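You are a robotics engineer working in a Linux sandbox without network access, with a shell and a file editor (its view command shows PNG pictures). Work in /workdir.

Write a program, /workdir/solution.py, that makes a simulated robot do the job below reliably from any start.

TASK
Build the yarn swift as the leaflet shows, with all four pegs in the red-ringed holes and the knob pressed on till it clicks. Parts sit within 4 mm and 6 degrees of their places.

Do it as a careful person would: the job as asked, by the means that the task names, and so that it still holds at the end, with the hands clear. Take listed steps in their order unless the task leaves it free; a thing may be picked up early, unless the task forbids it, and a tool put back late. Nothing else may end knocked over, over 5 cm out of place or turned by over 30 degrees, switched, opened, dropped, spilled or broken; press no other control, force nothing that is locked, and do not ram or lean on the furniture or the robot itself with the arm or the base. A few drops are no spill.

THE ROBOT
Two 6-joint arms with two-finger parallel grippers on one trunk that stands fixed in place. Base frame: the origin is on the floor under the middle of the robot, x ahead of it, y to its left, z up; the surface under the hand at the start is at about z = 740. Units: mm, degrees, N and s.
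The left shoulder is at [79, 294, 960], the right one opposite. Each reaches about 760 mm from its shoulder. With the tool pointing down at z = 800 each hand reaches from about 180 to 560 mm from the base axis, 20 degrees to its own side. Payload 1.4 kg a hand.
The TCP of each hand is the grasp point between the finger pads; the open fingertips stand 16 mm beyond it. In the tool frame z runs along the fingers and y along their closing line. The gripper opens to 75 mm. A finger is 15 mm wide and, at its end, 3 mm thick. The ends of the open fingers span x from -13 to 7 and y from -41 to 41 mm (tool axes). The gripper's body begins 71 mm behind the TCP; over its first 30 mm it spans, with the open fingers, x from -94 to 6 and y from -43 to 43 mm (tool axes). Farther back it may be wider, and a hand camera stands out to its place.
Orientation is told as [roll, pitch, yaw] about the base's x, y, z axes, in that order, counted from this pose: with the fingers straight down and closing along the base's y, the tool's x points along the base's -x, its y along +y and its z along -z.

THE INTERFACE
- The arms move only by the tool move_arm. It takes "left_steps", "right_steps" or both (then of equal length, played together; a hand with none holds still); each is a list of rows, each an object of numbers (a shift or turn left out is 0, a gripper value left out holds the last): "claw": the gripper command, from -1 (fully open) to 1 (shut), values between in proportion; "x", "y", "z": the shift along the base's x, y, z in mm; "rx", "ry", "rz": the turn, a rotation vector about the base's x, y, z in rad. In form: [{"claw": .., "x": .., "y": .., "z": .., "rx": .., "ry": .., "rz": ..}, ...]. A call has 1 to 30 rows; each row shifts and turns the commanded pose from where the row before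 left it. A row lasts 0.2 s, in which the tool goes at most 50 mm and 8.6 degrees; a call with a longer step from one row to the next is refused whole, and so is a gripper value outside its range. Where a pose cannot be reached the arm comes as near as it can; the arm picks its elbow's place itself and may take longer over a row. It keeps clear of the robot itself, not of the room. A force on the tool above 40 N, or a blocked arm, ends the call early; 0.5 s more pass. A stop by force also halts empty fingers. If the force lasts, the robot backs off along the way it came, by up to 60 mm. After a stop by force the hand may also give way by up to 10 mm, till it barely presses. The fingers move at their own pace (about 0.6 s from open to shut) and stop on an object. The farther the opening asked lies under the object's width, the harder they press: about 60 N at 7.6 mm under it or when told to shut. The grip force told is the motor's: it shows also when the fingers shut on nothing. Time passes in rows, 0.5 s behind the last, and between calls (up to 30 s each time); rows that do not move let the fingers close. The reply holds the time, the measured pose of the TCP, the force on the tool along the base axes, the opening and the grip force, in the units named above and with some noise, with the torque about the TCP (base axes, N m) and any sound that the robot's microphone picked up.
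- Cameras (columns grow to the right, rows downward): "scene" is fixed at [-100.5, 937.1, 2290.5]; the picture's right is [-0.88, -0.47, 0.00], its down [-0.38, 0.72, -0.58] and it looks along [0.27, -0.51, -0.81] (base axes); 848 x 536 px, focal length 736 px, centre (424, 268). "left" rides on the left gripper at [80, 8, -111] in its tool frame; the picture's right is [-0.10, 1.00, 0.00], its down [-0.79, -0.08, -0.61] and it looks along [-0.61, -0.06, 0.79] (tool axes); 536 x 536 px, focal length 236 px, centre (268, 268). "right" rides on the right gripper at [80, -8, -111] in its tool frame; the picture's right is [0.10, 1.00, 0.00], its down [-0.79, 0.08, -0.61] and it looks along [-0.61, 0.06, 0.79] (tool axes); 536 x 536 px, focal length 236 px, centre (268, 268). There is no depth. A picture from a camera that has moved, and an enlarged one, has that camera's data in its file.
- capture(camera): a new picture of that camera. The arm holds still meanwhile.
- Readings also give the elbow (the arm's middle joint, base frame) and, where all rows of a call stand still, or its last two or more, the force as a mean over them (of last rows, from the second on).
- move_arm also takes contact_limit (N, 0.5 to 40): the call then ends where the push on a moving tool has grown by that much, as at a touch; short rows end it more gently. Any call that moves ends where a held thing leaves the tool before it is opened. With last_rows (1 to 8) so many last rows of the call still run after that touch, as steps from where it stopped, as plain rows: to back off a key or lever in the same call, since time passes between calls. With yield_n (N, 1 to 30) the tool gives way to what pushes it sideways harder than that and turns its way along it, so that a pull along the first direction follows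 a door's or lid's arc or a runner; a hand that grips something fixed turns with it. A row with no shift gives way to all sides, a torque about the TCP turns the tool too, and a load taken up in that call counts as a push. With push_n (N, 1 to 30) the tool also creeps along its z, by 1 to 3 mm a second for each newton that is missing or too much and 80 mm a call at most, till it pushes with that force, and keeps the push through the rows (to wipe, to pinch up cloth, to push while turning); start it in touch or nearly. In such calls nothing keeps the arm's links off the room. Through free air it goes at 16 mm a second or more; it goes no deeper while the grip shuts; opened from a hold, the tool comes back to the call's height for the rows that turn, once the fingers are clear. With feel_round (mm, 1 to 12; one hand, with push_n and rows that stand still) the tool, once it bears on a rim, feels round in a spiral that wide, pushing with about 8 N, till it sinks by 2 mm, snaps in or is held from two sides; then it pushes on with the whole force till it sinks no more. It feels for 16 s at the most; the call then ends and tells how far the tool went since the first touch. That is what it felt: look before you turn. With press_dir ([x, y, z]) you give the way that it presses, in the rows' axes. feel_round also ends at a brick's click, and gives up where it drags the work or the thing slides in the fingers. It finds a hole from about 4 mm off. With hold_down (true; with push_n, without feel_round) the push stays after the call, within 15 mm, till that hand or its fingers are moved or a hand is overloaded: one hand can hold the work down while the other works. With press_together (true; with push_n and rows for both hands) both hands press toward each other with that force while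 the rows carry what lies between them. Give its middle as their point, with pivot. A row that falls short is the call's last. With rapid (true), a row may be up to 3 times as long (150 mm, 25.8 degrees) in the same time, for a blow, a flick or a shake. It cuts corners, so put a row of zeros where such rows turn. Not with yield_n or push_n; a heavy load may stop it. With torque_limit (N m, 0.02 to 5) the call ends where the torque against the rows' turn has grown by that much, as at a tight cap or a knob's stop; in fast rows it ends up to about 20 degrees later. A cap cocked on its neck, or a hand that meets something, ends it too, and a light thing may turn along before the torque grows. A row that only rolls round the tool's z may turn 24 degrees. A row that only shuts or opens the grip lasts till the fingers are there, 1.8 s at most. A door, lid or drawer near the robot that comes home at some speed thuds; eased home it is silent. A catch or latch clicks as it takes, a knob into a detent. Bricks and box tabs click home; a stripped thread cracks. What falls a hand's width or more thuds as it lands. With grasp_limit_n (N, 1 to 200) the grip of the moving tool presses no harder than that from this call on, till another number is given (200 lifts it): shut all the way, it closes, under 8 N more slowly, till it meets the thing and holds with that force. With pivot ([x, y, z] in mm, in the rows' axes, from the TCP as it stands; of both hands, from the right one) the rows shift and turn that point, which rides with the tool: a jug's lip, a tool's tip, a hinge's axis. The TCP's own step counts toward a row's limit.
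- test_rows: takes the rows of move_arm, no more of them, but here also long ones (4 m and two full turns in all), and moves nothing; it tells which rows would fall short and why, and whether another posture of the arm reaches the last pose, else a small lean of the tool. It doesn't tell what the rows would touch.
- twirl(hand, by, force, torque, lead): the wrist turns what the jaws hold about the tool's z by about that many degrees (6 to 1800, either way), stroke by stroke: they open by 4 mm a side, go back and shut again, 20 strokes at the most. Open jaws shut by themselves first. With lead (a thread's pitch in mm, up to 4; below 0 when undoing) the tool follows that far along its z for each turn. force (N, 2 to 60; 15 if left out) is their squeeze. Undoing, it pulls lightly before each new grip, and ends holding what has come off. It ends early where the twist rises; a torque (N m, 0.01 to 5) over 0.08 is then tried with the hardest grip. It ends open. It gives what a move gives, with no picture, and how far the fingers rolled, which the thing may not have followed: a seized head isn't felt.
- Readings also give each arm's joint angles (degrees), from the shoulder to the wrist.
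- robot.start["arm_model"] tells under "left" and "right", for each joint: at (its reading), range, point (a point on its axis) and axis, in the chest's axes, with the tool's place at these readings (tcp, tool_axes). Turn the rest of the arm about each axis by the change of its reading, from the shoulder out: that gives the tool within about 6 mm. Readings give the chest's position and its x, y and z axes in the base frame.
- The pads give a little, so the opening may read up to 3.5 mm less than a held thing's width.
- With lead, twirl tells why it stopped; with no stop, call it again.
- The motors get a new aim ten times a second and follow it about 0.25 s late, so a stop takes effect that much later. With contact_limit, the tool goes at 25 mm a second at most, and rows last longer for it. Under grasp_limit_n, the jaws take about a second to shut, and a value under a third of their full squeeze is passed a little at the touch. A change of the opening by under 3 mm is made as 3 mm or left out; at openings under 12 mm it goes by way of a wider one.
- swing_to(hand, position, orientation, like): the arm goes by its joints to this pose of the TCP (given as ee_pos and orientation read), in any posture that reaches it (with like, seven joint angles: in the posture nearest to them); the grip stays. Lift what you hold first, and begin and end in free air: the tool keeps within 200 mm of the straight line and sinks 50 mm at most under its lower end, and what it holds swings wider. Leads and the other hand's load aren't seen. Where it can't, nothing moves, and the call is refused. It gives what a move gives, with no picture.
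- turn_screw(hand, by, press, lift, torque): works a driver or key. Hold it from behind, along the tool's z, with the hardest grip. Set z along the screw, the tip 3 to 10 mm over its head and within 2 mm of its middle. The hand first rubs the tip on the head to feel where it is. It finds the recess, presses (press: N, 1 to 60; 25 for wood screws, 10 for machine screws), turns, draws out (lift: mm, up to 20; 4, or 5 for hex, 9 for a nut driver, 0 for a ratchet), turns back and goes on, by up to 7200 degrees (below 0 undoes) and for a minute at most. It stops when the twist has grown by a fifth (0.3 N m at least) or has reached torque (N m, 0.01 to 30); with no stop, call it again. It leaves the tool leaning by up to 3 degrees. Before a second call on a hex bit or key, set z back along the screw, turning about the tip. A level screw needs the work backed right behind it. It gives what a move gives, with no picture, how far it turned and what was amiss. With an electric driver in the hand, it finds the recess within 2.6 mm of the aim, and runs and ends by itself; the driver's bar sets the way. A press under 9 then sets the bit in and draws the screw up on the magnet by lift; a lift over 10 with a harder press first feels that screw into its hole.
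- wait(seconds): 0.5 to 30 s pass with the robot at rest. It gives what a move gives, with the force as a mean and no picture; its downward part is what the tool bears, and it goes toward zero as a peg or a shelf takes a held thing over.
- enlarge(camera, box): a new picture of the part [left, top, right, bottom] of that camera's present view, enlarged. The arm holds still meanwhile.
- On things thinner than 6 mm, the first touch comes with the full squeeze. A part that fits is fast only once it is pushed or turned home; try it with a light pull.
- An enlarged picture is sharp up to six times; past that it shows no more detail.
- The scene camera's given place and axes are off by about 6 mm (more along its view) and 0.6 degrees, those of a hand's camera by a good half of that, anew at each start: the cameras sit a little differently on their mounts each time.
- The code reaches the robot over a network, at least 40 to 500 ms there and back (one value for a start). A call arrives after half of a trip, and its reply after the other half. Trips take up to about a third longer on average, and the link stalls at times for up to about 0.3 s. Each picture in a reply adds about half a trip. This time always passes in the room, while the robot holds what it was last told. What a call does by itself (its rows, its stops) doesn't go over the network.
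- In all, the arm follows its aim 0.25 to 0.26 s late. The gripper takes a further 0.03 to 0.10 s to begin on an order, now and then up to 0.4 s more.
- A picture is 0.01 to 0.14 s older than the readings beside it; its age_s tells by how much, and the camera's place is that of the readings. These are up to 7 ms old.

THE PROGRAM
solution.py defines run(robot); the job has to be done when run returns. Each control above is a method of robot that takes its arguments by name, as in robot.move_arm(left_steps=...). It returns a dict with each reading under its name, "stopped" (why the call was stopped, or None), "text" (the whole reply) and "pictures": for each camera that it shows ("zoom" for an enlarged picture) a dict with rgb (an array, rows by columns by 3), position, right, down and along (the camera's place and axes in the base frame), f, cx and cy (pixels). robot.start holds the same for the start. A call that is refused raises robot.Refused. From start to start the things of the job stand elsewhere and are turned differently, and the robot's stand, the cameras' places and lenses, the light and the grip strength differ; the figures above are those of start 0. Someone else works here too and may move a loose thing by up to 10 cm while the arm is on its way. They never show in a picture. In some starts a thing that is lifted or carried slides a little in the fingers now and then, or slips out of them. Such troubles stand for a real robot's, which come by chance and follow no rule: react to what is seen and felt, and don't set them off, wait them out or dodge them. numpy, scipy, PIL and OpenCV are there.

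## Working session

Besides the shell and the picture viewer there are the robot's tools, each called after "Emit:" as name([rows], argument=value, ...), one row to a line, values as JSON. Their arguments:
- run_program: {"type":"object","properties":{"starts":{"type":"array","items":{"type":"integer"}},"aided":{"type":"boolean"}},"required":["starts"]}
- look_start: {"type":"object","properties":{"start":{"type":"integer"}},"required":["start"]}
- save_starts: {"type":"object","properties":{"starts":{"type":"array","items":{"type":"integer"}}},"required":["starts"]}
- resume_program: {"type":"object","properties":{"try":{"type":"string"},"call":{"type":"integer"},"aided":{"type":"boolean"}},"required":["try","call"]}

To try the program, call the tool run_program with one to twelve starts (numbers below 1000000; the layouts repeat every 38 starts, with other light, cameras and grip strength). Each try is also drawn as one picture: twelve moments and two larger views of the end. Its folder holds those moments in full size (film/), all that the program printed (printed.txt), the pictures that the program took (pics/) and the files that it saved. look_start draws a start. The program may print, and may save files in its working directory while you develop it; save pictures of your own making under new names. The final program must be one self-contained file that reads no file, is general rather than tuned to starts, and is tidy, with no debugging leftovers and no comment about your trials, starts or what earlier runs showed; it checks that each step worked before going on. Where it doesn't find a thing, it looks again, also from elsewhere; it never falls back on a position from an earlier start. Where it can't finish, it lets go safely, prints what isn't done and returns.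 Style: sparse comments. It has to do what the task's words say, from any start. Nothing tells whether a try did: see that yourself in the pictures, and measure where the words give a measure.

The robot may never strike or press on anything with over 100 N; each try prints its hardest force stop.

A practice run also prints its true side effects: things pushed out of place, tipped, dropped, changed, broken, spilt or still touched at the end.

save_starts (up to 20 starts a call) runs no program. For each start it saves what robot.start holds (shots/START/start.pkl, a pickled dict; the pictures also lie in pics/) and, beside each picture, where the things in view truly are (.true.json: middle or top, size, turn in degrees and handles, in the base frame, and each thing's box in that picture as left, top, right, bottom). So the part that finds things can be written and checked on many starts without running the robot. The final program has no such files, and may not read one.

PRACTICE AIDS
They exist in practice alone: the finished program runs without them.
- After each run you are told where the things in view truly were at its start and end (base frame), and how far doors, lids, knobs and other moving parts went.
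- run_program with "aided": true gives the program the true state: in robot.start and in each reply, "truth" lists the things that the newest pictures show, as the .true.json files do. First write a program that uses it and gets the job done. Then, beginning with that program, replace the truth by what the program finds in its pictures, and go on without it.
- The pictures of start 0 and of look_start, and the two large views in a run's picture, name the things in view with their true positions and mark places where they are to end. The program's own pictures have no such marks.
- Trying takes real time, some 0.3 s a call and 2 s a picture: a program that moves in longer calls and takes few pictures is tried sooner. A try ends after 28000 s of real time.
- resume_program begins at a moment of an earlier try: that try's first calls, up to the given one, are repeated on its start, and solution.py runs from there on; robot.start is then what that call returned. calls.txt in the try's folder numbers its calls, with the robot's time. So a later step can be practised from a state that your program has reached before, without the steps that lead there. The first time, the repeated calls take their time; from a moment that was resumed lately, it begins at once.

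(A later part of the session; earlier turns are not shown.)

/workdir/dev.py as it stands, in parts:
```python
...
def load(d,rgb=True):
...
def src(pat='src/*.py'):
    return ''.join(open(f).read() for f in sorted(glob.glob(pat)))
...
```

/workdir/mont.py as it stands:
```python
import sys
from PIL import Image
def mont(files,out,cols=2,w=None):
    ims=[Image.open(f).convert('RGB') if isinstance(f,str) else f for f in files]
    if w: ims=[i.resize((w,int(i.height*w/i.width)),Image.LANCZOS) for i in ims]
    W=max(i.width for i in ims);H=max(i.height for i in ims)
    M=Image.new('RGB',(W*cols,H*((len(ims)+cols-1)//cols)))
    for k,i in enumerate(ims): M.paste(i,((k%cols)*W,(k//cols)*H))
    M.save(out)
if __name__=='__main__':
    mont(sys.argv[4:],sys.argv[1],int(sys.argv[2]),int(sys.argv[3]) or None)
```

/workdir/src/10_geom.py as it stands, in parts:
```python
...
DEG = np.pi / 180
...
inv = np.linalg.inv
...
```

```bash
cd /workdir && cat > t39.py <<'E'
from dev import *
exec(src('src/[1-2]*.py'))
rows=pickle.load(open('/tmp/rows.pkl','rb'));K=np.array([80,80,80,10,10,10.])
logs={d:pickle.load(open('runs/'+d+'/rec.pkl','rb'))[0] for d in {r[0] for r in rows}}
T=[]
for r in rows:
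    rep=logs[r[0]][r[2]][2];h=r[1];w=np.r_[rep[h+'_contact_force'],np.array(rep[h+'_wrist_torque'])*1000];T.append(-inv(r[9]).T@w/1e6*1000/K/DEG)
T=np.array(T);E=np.array([r[5] for r in rows]);S=np.array([r[4] for r in rows]);Q=np.array([r[8] for r in rows])/DEG;free=np.array([not r[3] for r in rows]);c=np.array([r[2] for r in rows])
for j in range(4):
    m=(S[:,j]!=0)&free;print(j+1,'tally: by sign',E[m&(S[:,j]>0),j].mean(),E[m&(S[:,j]<0),j].mean(),'force:',T[m&(S[:,j]>0),j].mean(),T[m&(S[:,j]<0),j].mean(),T[m&(S[:,j]>0),j].std())
for r,t in zip(rows,T):
    if r[4][2]!=0 and abs(r[5][2]-.95*r[4][2]+.1)>1.1: print(r[0][:3]+r[0][9:],r[1][0],r[2],np.round(r[8][1:4]/DEG),r[4][1:4].astype(int),r[5][1:4],t[1:4],'last steps j3',np.diff(r[10][-5:,2])/DEG)
E
python t39.py
```

```text
1 tally: by sign 0.29504057125521754 -0.3086725235448223 force: 0.10477728073017327 -0.11342657533111708 0.16126387622629418
2 tally: by sign 1.021252904504651 -1.31136150983556 force: -0.2100444952894637 -0.28068006430347675 0.6099233113421749
3 tally: by sign 0.7515958142571811 -1.0940256525772776 force: 0.7522524466232174 -1.0974515301552037 0.3925361062920771
4 tally: by sign 0.7651306088319278 -0.7470776733941769 force: 0.9314539388400188 -2.4604629072281394 5.361859920604375
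0122 l 21 [65. 45. 74.] [ 1 -1  0] [ 0.44  0.42 -0.77] [ -0.96  -1.5  -10.36] last steps j3 [-1.18 -1.1  -1.07  0.  ]
0122 l 185 [54. 43. 77.] [ 0 -1  1] [ 0.06  0.4  -0.05] [ -1.32  -1.94 -12.87] last steps j3 [-1.38 -1.23 -1.16  0.  ]
0122 l 246 [44. 75. 43.] [ 1 -1  1] [4.16 1.65 2.72] [ 2.69  0.65 -5.94] last steps j3 [-1.43 -1.21 -1.09  0.  ]
0123 r 241 [52. 46. 84.] [ 1 -1  1] [ 1.21 -2.34  1.38] [-1.34 -1.41 -6.52] last steps j3 [-2.4  -2.21  0.06  0.  ]
0123 r 243 [53. 56. 73.] [ 0  1 -1] [ 1.47 -0.36  0.47] [ 0.21  0.07 -0.55] last steps j3 [1.53 1.04 0.78 0.  ]
0123 r 284 [52. 46. 84.] [ 0 -1  1] [ 0.77 -2.36  1.45] [-1.05 -1.31 -7.24] last steps j3 [-2.86 -3.39 -2.4   0.  ]
0123 r 331 [49. 44. 67.] [ 0 -1  1] [ 1.96 -2.85  1.81] [ -1.28  -1.91 -12.93] last steps j3 [-2.47 -2.25 -1.85  0.  ]
0123 r 334 [57. 40. 85.] [0 1 0] [-0.82 -0.64  0.73] [0.4  0.89 7.5 ] last steps j3 [1.31 3.24 4.41 0.  ]
0126 l 36 [59. 53. 58.] [ 1 -1  0] [ 1.24  0.13 -1.01] [-0.16 -0.69 -5.81] last steps j3 [-1.32 -1.19  1.1   0.  ]
0126 l 139 [67. 38. 66.] [ 1 -1 -1] [ 0.02  1.55 -1.43] [ -1.17  -1.88 -14.43] last steps j3 [-3.33 -2.86 -0.79  0.  ]
0131 r 442 [59. 43. 77.] [ 0  1 -1] [-2.16 -0.42  0.87] [ 0.45  1.54 14.04] last steps j3 [1.54 1.1  0.82 0.  ]
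0131 r 565 [56. 35. 84.] [ 0 -1  1] [ 3.06 -4.45  3.25] [ -1.12  -1.68 -12.41] last steps j3 [-4.18 -5.25 -3.87  0.  ]
0131 r 574 [44. 59. 37.] [ 1 -1  0] [ 1.77 -2.16 -0.06] [-0.11 -0.87 -7.18] last steps j3 [-3.9  -3.28  1.27  0.  ]
0131 r 595 [45. 53. 43.] [ 0 -1  1] [ 1.81 -2.86  1.84] [ -1.03  -1.86 -12.28] last steps j3 [-1.97 -1.73 -1.42  0.  ]
0131 r 632 [45. 48. 71.] [ 0 -1  1] [ 1.73 -2.54  1.65] [ -1.04  -1.93 -13.79] last steps j3 [-2.45 -2.19 -1.8   0.  ]
0131 r 657 [36. 70. 72.] [ 0 -1  1] [-0.85 -2.48  1.42] [-0.89 -0.76 -1.57] last steps j3 [-1.54 -1.27 -0.9   0.  ]
0131 r 667 [35. 70. 72.] [ 0 -1  1] [-0.25 -2.92  1.9 ] [-0.93 -0.8  -1.57] last steps j3 [-1.57 -1.29 -0.92  0.  ]
0131 r 678 [35. 70. 72.] [ 0 -1  1] [ 1.12 -2.42  1.49] [-0.87 -1.37 -6.81] last steps j3 [-1.63 -1.33 -0.95  0.  ]
01310 l 187 [68. 37. 67.] [ 0 -1  1] [ 3.48 -6.53  3.59] [ -1.6   -2.11 -14.5 ] last steps j3 [-1.71 -1.42 -1.06  0.  ]
01310 l 205 [67. 38. 65.] [ 1 -1  1] [ 2.6  -4.48  2.55] [ -1.72  -2.25 -15.19] last steps j3 [-3.44 -3.29 -2.24  0.  ]
01310 l 207 [67. 40. 62.] [ 0  1 -1] [-0.22 -2.02  0.73] [ 0.24  1.09 10.47] last steps j3 [1.15 1.02 0.65 0.  ]
01310 l 216 [67. 40. 61.] [ 0 -1  0] [-0.98 -4.08  2.1 ] [-1.17 -0.62 -0.2 ] last steps j3 [ 0.   -0.52 -0.52  0.  ]
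01311 l 355 [43. 66. 56.] [-1 -1  1] [-0.76 -2.52  1.51] [-1.01 -0.72 -1.19] last steps j3 [-2.04 -2.3  -1.63  0.  ]
01312 l 111 [64. 42. 68.] [ 0 -1  1] [-3.26  2.35 -0.71] [-0.43  0.52  8.07] last steps j3 [-0.58 -0.56 -0.39  0.  ]
01312 l 115 [64. 45. 63.] [ 0 -1  0] [-3.18  2.56 -1.57] [-0.05  1.11 11.68] last steps j3 [ 0.   -1.64 -1.64  0.  ]
01312 l 190 [62. 46. 66.] [ 1 -1  1] [ 0.28  0.62 -0.04] [ -2.12  -2.51 -14.18] last steps j3 [-3.04 -2.58 -2.11  0.  ]
01314 r 31 [62. 30. 81.] [-1 -1  1] [-2.32  0.57 -0.14] [-0.91 -0.56 -0.95] last steps j3 [-5.46  0.    0.    0.  ]
01314 l 107 [63. 42. 65.] [ 1 -1  1] [ 0.18  0.48 -0.05] [ -1.48  -2.17 -14.8 ] last steps j3 [-3.34 -2.88 -2.17  0.  ]
01314 l 129 [63. 49. 59.] [ 0  1 -1] [ 0.94 -0.87  0.65] [0.2  0.52 4.11] last steps j3 [0.   0.48 0.48 0.  ]
0132 l 21 [64. 45. 74.] [ 1 -1  0] [ 0.4   0.7  -1.04] [ -1.04  -1.76 -12.54] last steps j3 [-1.17 -1.1  -1.06  0.  ]
0132 r 223 [50. 62. 66.] [ 0  1 -1] [ 0.87 -0.26  0.38] [0.32 0.47 2.32] last steps j3 [0.78 0.73 0.46 0.  ]
0135 r 252 [66. 40. 52.] [ 1 -1 -1] [ 0.13  1.19 -2.01] [ -0.81  -1.45 -11.33] last steps j3 [-4.27 -3.31 -1.02  0.  ]
0135 r 479 [51. 43. 60.] [ 1 -1  0] [ 0.63  1.34 -1.23] [ 0.16 -0.21 -3.18] last steps j3 [-4.15 -3.49  2.37  0.  ]
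0135 r 504 [51. 37. 66.] [ 1 -1  1] [ 0.39  0.68 -0.15] [ -1.59  -2.14 -14.96] last steps j3 [-2.95 -2.83 -2.32  0.  ]
0136 r 266 [41. 74. 37.] [-1 -1  1] [-1.11 -2.23  1.92] [-0.89 -0.69 -1.61] last steps j3 [-1.13 -0.92 -0.71  0.  ]
0136 r 392 [ 15. 134.  18.] [ 1  1 -1] [ 1.5  -0.37 -0.51] [ 0.13 -0.09 -1.45] last steps j3 [1.09 1.02 1.53 0.  ]
0136 r 400 [60. 35. 63.] [ 1 -1  1] [ 2.7  -4.82  3.03] [ -1.7   -2.18 -15.1 ] last steps j3 [-8.06 -6.88 -5.62  0.  ]
0136 r 402 [60. 43. 54.] [ 0  1 -1] [ 1.8  -2.84  1.43] [-0.25  0.14  2.7 ] last steps j3 [1.28 0.88 0.62 0.  ]
0136 r 420 [56. 47. 51.] [ 0 -1  1] [ 2.17 -3.72  2.62] [ -1.72  -2.35 -14.58] last steps j3 [-1.97 -1.68 -1.19  0.  ]
0136 r 462 [58. 45. 51.] [ 0 -1  1] [-1.43 -3.96  2.41] [-1.53 -0.79 -0.09] last steps j3 [-1.24 -1.   -0.75  0.  ]
0136 r 492 [55. 49. 48.] [ 0 -1  1] [-0.99 -2.8   2.29] [-1.13 -0.75 -1.78] last steps j3 [-1.37 -1.26 -0.86  0.  ]
0136 r 544 [46. 56. 47.] [ 1 -1  1] [ 1.93 -2.47  2.52] [-1.12 -1.63 -9.54] last steps j3 [-6.95 -5.48 -4.51  0.  ]
0136 r 580 [44. 58. 53.] [ 0 -1  1] [ 2.08 -3.3   2.47] [ -1.1   -1.77 -10.66] last steps j3 [-1.52 -1.21 -0.91  0.  ]
0136 r 598 [45. 47. 63.] [ 0 -1  1] [ 2.59 -3.01  2.46] [ -1.09  -1.98 -14.1 ] last steps j3 [-2.41 -2.16 -1.77  0.  ]
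0137 r 471 [62. 29. 84.] [ 1 -1  1] [-0.38  1.1   3.04] [-0.84 -0.82 -4.38] last steps j3 [-3.14 -2.78 -1.8   0.  ]
```

```bash
cd /workdir && wc -l src/*.py *.py | tail -80 && cat build.sh
```

```text
    93 src/10_geom.py
   149 src/20_kin.py
   120 src/30_grid.py
   185 src/40_shapes.py
   234 src/50_arm.py
   259 src/60_plan.py
   410 src/70_job.py
    50 dev.py
    44 dev_rec.py
    18 ex1.py
    28 ex2.py
    36 ex3.py
    27 ex4.py
    12 ex5.py
    78 ex6.py
    34 ex_base.py
    67 grid.py
    38 kin.py
    11 mont.py
     4 sh.py
  1572 solution.py
    13 t1.py
    23 t10.py
    14 t11.py
    44 t12.py
    27 t13.py
    38 t14.py
     3 t15.py
    11 t16.py
     9 t17.py
    23 t18.py
    22 t19.py
    17 t2.py
    17 t20.py
    25 t21.py
     7 t22.py
     9 t23.py
    12 t24.py
    17 t25.py
    16 t26.py
    13 t27.py
    29 t28.py
    22 t29.py
    17 t3.py
    23 t30.py
    27 t31.py
    20 t32.py
    21 t33.py
    23 t34.py
    14 t35.py
    13 t36.py
     5 t37.py
    23 t38.py
    12 t39.py
    39 t4.py
    18 t5.py
    15 t6.py
    20 t7.py
    12 t8.py
    18 t9.py
    14 tr.py
  4214 total
#!/bin/bash
# build.sh [experiment file]
cd /workdir
if [ -n "$1" ]; then cat src/[0-8]*.py dev_rec.py $1 > solution.py; else cat src/*.py > solution.py; fi
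python -c "import ast;ast.parse(open('solution.py').read())" && wc -l solution.py
```

```bash
cd /workdir && cat src/10_geom.py src/20_kin.py src/30_grid.py
```

```text
"""Builds the yarn swift. Lengths are mm in the frame of the board's printed grid, z = 0 on its top."""
import cv2
import numpy as np
from scipy.spatial import ConvexHull
from scipy.spatial.transform import Rotation

HANDS = ('left', 'right')
DOWN = np.diag([-1., 1., -1.])
UP = np.array([0., 0., 1.])
DEG = np.pi / 180
norm = np.linalg.norm
inv = np.linalg.inv


class Failed(Exception):
    pass


def rot(v):
    v = np.asarray(v, float)
    a = norm(v, axis=-1)[..., None, None] + 1e-12
    K = np.zeros(v.shape + (3,))
    K[..., [2, 0, 1], [1, 2, 0]] = v
    K = (K - np.swapaxes(K, -1, -2)) / a
    return np.eye(3) + np.sin(a) * K + (1 - np.cos(a)) * (K @ K)


def rotvec(R):
    return Rotation.from_matrix(R).as_rotvec()


def rz(deg):
    return rot(np.multiply.outer(deg, UP) * DEG)


def pose(R=np.eye(3), p=(0, 0, 0)):
    R, p = np.asarray(R, float), np.asarray(p, float)
    M = np.zeros(np.broadcast_shapes(R.shape[:-2], p.shape[:-1]) + (4, 4))
    M[..., :3, :3], M[..., :3, 3], M[..., 3, 3] = R, p, 1
    return M


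def flat(x, y, z=0., yaw=0.):
    return pose(rz(yaw), (x, y, z))


def apply(M, X):
    X = np.asarray(X, float)
    if M.ndim == 2:
        return X @ M[:3, :3].T + M[:3, 3]
    return X @ np.swapaxes(M[..., :3, :3], -1, -2) + M[..., None, :3, 3]


def shifted(M, d):
    return pose(M[..., :3, :3], M[..., :3, 3] + d)


def nudged(M, x, about=None):
    about = M[:3, 3] if about is None else about
    R = rot(x[3:6])
    return pose(R @ M[:3, :3], R @ (M[:3, 3] - about) + about + x[:3])


def gap(A, B):
    """Shift and turn that take pose B to pose A."""
    return np.concatenate([A[..., :3, 3] - B[..., :3, 3],
                           rotvec(A[..., :3, :3] @ np.swapaxes(B[..., :3, :3], -1, -2))], -1)


def dot(a, b):
    return (a * b).sum(-1)


def unit(v):
    return v / (norm(v, axis=-1, keepdims=True) + 1e-12)


def orthonormal(R):
    u, _, v = np.linalg.svd(R)
    return u @ v


def wrap(a, period=360.):
    return (a + period / 2) % period - period / 2


def yaw_of(M):
    return np.arctan2(M[..., 1, 0], M[..., 0, 0]) / DEG


def tilt_of(M):
    return np.arccos(np.clip(M[2, 2], -1, 1)) / DEG


JOINTS = [0, 1, 3, 4, 5, 6]
LEAST_BEND = 16 * DEG


class Chain:
    """An arm's nominal kinematics in the base frame."""

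    def __init__(self, start, hand):
        m = start['arm_model'][hand]
        chest = np.array(start['chest position'])
        self.zero = np.array(m['at'])[JOINTS] * DEG
        self.low, self.high = np.array(m['range'])[JOINTS].T * DEG
        self.point = np.array(m['point'])[JOINTS] + chest
        self.axis = unit(np.array(m['axis'])[JOINTS])
        self.tool = pose(orthonormal(np.array(m['tool_axes']).T), np.array(m['tcp']) + chest)
        M, axes, P = self.frames(np.array([0, 0, 0, 0, np.pi / 2, 0]))
        wrist = P[4] + axes[4] * ((P[5] - P[4]) @ axes[4])
        self.wrist = apply(inv(M), wrist)
        self.links = np.diff([P[0] * [1, 1, 0], P[1], P[2], P[3], wrist], axis=0) @ [1, 0, 1j]
        self.mirror = -np.sign(self.axis[0, 2])
        self.least = np.maximum(self.low, np.where(np.arange(6) == 2, np.angle(self.links[2] / self.links[1]) + LEAST_BEND, -9))

    def within(self, q, margin):
        return np.clip(q, self.least + margin * DEG, self.high - margin * DEG)

    def frames(self, q):
        R = rot(self.axis * (q - self.zero)[..., None])
        steps = pose(R, self.point - np.einsum('...ij,...j->...i', R, self.point))
        M = steps[..., 0, :, :]
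        links = [M]
        for j in range(1, 6):
            M = M @ steps[..., j, :, :]
            links.append(M)
        links = np.stack(links, -3)
        axes = np.einsum('...ij,...j->...i', links[..., :3, :3], self.axis)
        points = np.einsum('...ij,...j->...i', links[..., :3, :3], self.point) + links[..., :3, 3]
        return M @ self.tool, axes, points

    def fk(self, q):
        return self.frames(q)[0]

    def jacobian(self, q):
        M, axes, points = self.frames(q)
        return M, np.swapaxes(np.concatenate([np.cross(axes, M[..., None, :3, 3] - points), axes], -1), -1, -2)

    def ik(self, M):
        """The angles that reach pose M or come near it, and the degrees they have to spare (below 0: out of reach)."""
        x, z = M[..., :3, 0], M[..., :3, 2]
        W = M[..., :3, :3] @ self.wrist + M[..., :3, 3] - self.point[0] * [1, 1, 0]
        out = unit(W * [1, 1, 0])
        left = np.cross(UP, out)
        roll_axis = unit(np.cross(z, left))
        pitch = np.pi - np.arctan2(roll_axis[..., 2], dot(roll_axis, out))
        shoulder, upper, fore, hand = self.links
        span = dot(W, out) + 1j * W[..., 2] - shoulder - hand * np.exp(-1j * pitch)
        c = (abs(span) ** 2 - abs(upper) ** 2 - abs(fore) ** 2) / (2 * abs(upper * fore))
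        elbow = np.angle(fore / upper) + np.arccos(np.clip(c, -1, np.cos(LEAST_BEND)))
        lift = np.angle((upper + fore * np.exp(-1j * elbow)) / span)
        q = np.stack([-self.mirror * np.arctan2(out[..., 1], out[..., 0]), lift, elbow, pitch - lift - elbow,
                      np.arccos(np.clip(-self.mirror * dot(z, left), -1, 1)),
                      self.mirror * np.arctan2(dot(x, np.cross(z, roll_axis)), -dot(x, roll_axis))], -1)
        spare = np.minimum(np.minimum(q - self.low, self.high - q).min(-1) / DEG, (np.cos(LEAST_BEND) - c) * 100)
        return q, spare

    def gravity(self, q):
        M, axes, P = self.frames(q)
        hand = M[..., :3, 3] + M[..., :3, :3] @ np.array([-40., 0, -105])
        masses = ((2, (P[..., 1, :] + P[..., 2, :]) / 2, 1.2), (3, (P[..., 2, :] + P[..., 3, :]) / 2, 1.),
                  (4, (P[..., 3, :] + P[..., 4, :]) / 2, .45), (5, P[..., 5, :], .4), (6, hand, .8))
        torque = np.zeros(q.shape)
        for n, x, kg in masses:
            torque[..., :n] -= (axes * np.cross(x[..., None, :] - P, UP)).sum(-1)[..., :n] * kg * 9.81e-3
        return torque


def nominal_mount(hand):
    s = 1 if hand == 'left' else -1
    axes = [[-.0978 * s, .9952, 0], [-.7869, -.0774 * s, -.6123], [-.6093, -.0599 * s, .7906]]
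    return pose(orthonormal(np.array(axes).T), (80, 8 * s, -111))


class Calibration:
    """Learns from the hand cameras where the board lies and how the links differ from the motors' readings."""
    # per arm: joint offsets, camera turn and shift, flex under weight, play by direction, play by weight
    MEAN = np.r_[np.zeros(12), 0, .05, .03, .3, 0, 0, -.12, -.04, 0, -.04, -.08, -.04, 0, 0, 0, .13, .2, 0]
    SPREAD = np.r_[1.2, 1, 1, 3, 2, 3, [.4] * 3, 3, 3, 5, .01, .05, .08, .3, .5, .01, [.05] * 6, .01, .05, .05, .1, .15, .05]

    def __init__(self, chains, board):
        self.chains, self.guess = chains, board
        self.mean = np.r_[np.zeros(6), self.MEAN, self.MEAN]
        self.spread = np.r_[25, 25, 4, .3, .5, 2, self.SPREAD, self.SPREAD]
        self.x = self.mean.copy()
        self.views = {h: [] for h in HANDS}

    def own(self, hand):
        first = 6 + 30 * HANDS.index(hand)
        return np.arange(first, first + 30)

    def board(self, x=None):
        x = self.x if x is None else x
        return self.guess @ pose(rot(x[..., 3:6] * DEG), x[..., :3])

    def bend(self, hand, torque, way, x=None):
        a = (self.x if x is None else x)[..., self.own(hand)]
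        return (a[..., :6] + a[..., 12:18] * torque + a[..., 18:24] * way + a[..., 24:] * np.tanh(torque / .1)) * DEG

    def mount(self, hand, x=None):
        a = (self.x if x is None else x)[..., self.own(hand)]
        return nominal_mount(hand) @ pose(rot(a[..., 6:9] * DEG), a[..., 9:12])

    def camera(self, hand, q, way, torque=None, x=None):
        chain = self.chains[hand]
        torque = chain.gravity(q) if torque is None else torque
        return inv(self.board(x)) @ chain.fk(q + self.bend(hand, torque, way, x)) @ self.mount(hand, x)

    def motors(self, hand, camera, way):
        chain = self.chains[hand]
        link, spare = chain.ik(self.board() @ camera @ inv(self.mount(hand)))
        q = link - self.bend(hand, chain.gravity(link), way)
        return q, np.minimum(spare, np.minimum(q - chain.low, chain.high - q).min(-1) / DEG)

    def recentre(self, middle):
        self.guess, self.x[:6] = self.board() @ flat(*middle), 0
        for views in self.views.values():
            views[:] = [(q, way, torque, shifted(C, -middle), L) for q, way, torque, C, L in views]

    def learn(self, hand, q, way, C, info):
        noise = inv(info) + np.diag(np.r_[.4, .4, .3, [.08 * DEG] * 3] ** 2)
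        views = self.views[hand]
        views[:] = [v for v in views if np.abs(v[0] - q).max() > 2 * DEG][-45:]
        views.append((q, way.copy(), self.chains[hand].gravity(q), C, np.linalg.cholesky(inv(noise)).T))
        for _ in range(3 if len(views) < 6 else 1):
            H = np.diag(self.spread ** -2.)
            g = (self.mean - self.x) / self.spread ** 2
            for h in HANDS:
                if not self.views[h]:
                    continue
                qs, ways, torques, Cs, Ls = map(np.array, zip(*self.views[h]))
                free = np.r_[np.arange(6), self.own(h)]
                xs = np.vstack([self.x, self.x + 1e-3 * np.eye(len(self.x))[free]])[:, None]
                E = self.camera(h, qs, ways, torques, xs)
                r = np.einsum('nij,knj->kni', Ls, gap(E.reshape(-1, 4, 4), np.tile(Cs, (len(E), 1, 1))).reshape(len(E), -1, 6))
                w = 1 / np.sqrt(1 + (r[0] ** 2).sum(1, keepdims=True) / 40) if len(qs) > 5 else 1
                J = ((r[1:] - r[0]) * w).reshape(len(free), -1) / 1e-3
                H[np.ix_(free, free)] += J @ J.T
                g[free] -= J @ (r[0] * w).ravel()
            self.x = self.x + np.linalg.solve(H, g)


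GRID_LINE = np.array([25., 0.])
GRID_RIPPLE = np.array([[0, 0, 0], [-.31, .31, 0]])  # the print's lines lie a little off their even pitch
BOARD_HALF = np.array([185., 480.])


def blue_mask(rgb):
    r, g, b = np.moveaxis(rgb.astype('f4') + 4, -1, 0)
    return (b > 1.27 * r) & (g > 1.07 * r) & (b > 1.08 * g) & (b < 1.75 * g)


def sample(image, uv):
    p = (uv.reshape(-1, 2) - .5).astype('f4')
    n = len(p)
    p = np.vstack([p, np.zeros((256 - n % 256, 2), 'f4')]).reshape(-1, 256, 2)
    out = cv2.remap(image, p[..., 0], p[..., 1], cv2.INTER_LINEAR, borderMode=cv2.BORDER_REPLICATE)
    return out.reshape((-1,) + image.shape[2:])[:n].reshape(uv.shape[:-1] + image.shape[2:])


class View:
    """A picture with its camera's pose C in the board's frame."""

    def __init__(self, picture, C, camera):
        self.picture, self.rgb, self.f, self.C, self.camera = picture, picture['rgb'], picture['f'], C, camera
        self.centre = np.array([picture['cx'], picture['cy']])
        self.size = np.array(self.rgb.shape[1::-1])
        self.info = self.tones = None
        self.screens = []

    def project(self, X):
        c = (np.asarray(X, float) - self.C[:3, 3]) @ self.C[:3, :3]
        return c[..., :2] / np.maximum(c[..., 2:], 1) * self.f + self.centre

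    def depth(self, X):
        return (X - self.C[:3, 3]) @ self.C[:3, 2]

    def rays(self, uv):
        return np.concatenate([(uv - self.centre) / self.f, np.ones(uv.shape[:-1] + (1,))], -1)

    def on_plane(self, uv, z=0.):
        w = self.rays(uv) @ self.C[:3, :3].T
        t = (z - self.C[2, 3]) / np.minimum(w[..., 2:], -1e-3)
        return self.C[:3, 3] + w * t

    def inside(self, uv, margin=0):
        return ((uv > margin) & (uv < self.size - margin)).all(-1)

    def line_points(self):
        """Points on thin light lines in blue surroundings, with their normals and contrast."""
        s = float(np.clip(.35 * self.f * max(.5, -self.C[2, 2]) / self.C[2, 3], 1, 3))
        g = cv2.GaussianBlur(np.log(self.rgb[..., :2].astype('f4').mean(-1) + 8), (0, 0), s)
        gx, gy, xx, yy, xy = [cv2.Sobel(g, -1, i, j, scale=k) for i, j, k in
                              ((1, 0, 1 / 8), (0, 1, 1 / 8), (2, 0, 1 / 4), (0, 2, 1 / 4), (1, 1, 1 / 4))]
        sxx, syy, sxy = [cv2.GaussianBlur(m, (0, 0), .7 * s) for m in (xx, yy, xy)]
        angle = np.arctan2(-2 * sxy, syy - sxx) / 2
        nx, ny = np.cos(angle), np.sin(angle)
        curve = xx * nx * nx + 2 * xy * nx * ny + yy * ny * ny
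        t = -(gx * nx + gy * ny) / np.minimum(curve, -1e-9)
        blue = blue_mask(cv2.GaussianBlur(self.rgb, (0, 0), 1.5 * s))
        noise = 1.48 * np.median(np.abs(curve[blue])) if blue.any() else 1
        ok = blue & (np.abs(t) < .55) & (-curve > max(2.2 * noise, .004 / s ** 2))
        n = np.c_[nx[ok], ny[ok]]
        uv = np.argwhere(ok)[:, ::-1] + .5 + n * t[ok][:, None]
        d, blue = 3 * s + .5, blue.astype('f4')
        left, right = sample(g, uv + n * d), sample(g, uv - n * d)
        height = sample(g, uv) - np.maximum(left, right)
        good = ((sample(blue, uv + n * (d + 1)) > .9) & (sample(blue, uv - n * (d + 1)) > .9) & (height > .01)
                & (np.abs(left - right) < height + .01) & self.inside(uv, d))
        return uv[good], n[good], height[good]

    def locate(self, wide=False):
        """Corrects the camera's pose by the grid lines; tells whether that worked."""
        uv, n, height = self.line_points()
        X = self.on_plane(uv)
        run = np.abs(self.on_plane(uv + n[:, ::-1] * [-1, 1]) - X)[:, :2]
        keep = (run.min(1) < .45 * run.max(1)) & (self.depth(X) < max(600, 2.2 * self.C[2, 3]))
        if keep.sum() < 60:
            return False
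        rays, axis = self.rays(uv[keep]), run.argmin(1)[keep]
        strength = np.minimum(height[keep] / np.median(height[keep]), 1.5)
        C = self.coarse_pose(rays, axis, strength) if wide else self.C.copy()
        prior = np.diag([.02] * 3 + [300.] * 3) if wide else np.diag([.3] * 3 + [2e4] * 3)
        first, each = C.copy(), np.arange(len(rays))
        for scale in [8, 8, 5, 5] * wide + [4, 3, 2, 2, 1, 1, .6, .4, .3, .3, .3]:
            w = rays @ C[:3, :3].T
            t = -C[2, 3] / np.minimum(w[:, 2], -1e-3)
            lever = w * t[:, None]
            place = C[axis, 3] + lever[each, axis] - GRID_LINE[axis]
            line = np.round(place / 50).astype(int)
            r = place - 50 * line - GRID_RIPPLE[axis, line % 3]
            G = np.eye(3)[axis]
            G[:, 2] = t * w[each, axis] / C[2, 3]
            J = np.c_[G, np.cross(lever, G)]
            sigma = np.hypot(.3 * norm(G, axis=1) * t / self.f, .04)
            weight = strength / (1 + (r / np.maximum(scale, 1.5 * sigma)) ** 2) ** 2 / sigma ** 2 / 8
            H = J.T @ (J * weight[:, None]) + prior
            C = nudged(C, -np.linalg.solve(H, J.T @ (weight * r) + prior @ gap(C, first)))
        on_line = np.abs(r) < np.maximum(.4, 2.5 * sigma)
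        if on_line.mean() < .45 or min(on_line[axis == k].sum() for k in (0, 1)) < 25:
            return False
        self.C, self.info = C, H
        return True

    def coarse_pose(self, rays, axis, strength):
        pick = np.linspace(0, len(rays) - 1, 700).astype(int)
        rays, axis, strength, C = rays[pick], axis[pick], strength[pick], self.C
        steps = np.arange(-7.5, 8, 2.5) * DEG * min(1, 400 / C[2, 3])
        Rs = rot(np.stack(np.meshgrid(steps, steps, steps), -1).reshape(-1, 3)) @ C[:3, :3]
        w = np.einsum('kij,nj->kni', Rs, rays)
        slope = np.where(axis == 0, w[..., 0], w[..., 1]) / np.maximum(-w[..., 2], .05)
        best = None
        for z in C[2, 3] + np.arange(-14, 15, 7):
            waves = np.exp(2j * np.pi * slope * z / 50) * strength
            sums = np.stack([waves[:, axis == k].sum(1) for k in (0, 1)], 1)
            k = np.abs(sums).sum(1).argmax()
            if best is None or np.abs(sums[k]).sum() > np.abs(best[0]).sum():
                best = sums[k], Rs[k], z
        xy = C[:2, 3] + wrap(GRID_LINE - np.angle(best[0]) * 25 / np.pi - C[:2, 3], 50)
        return pose(best[1], np.r_[xy, best[2]])
```

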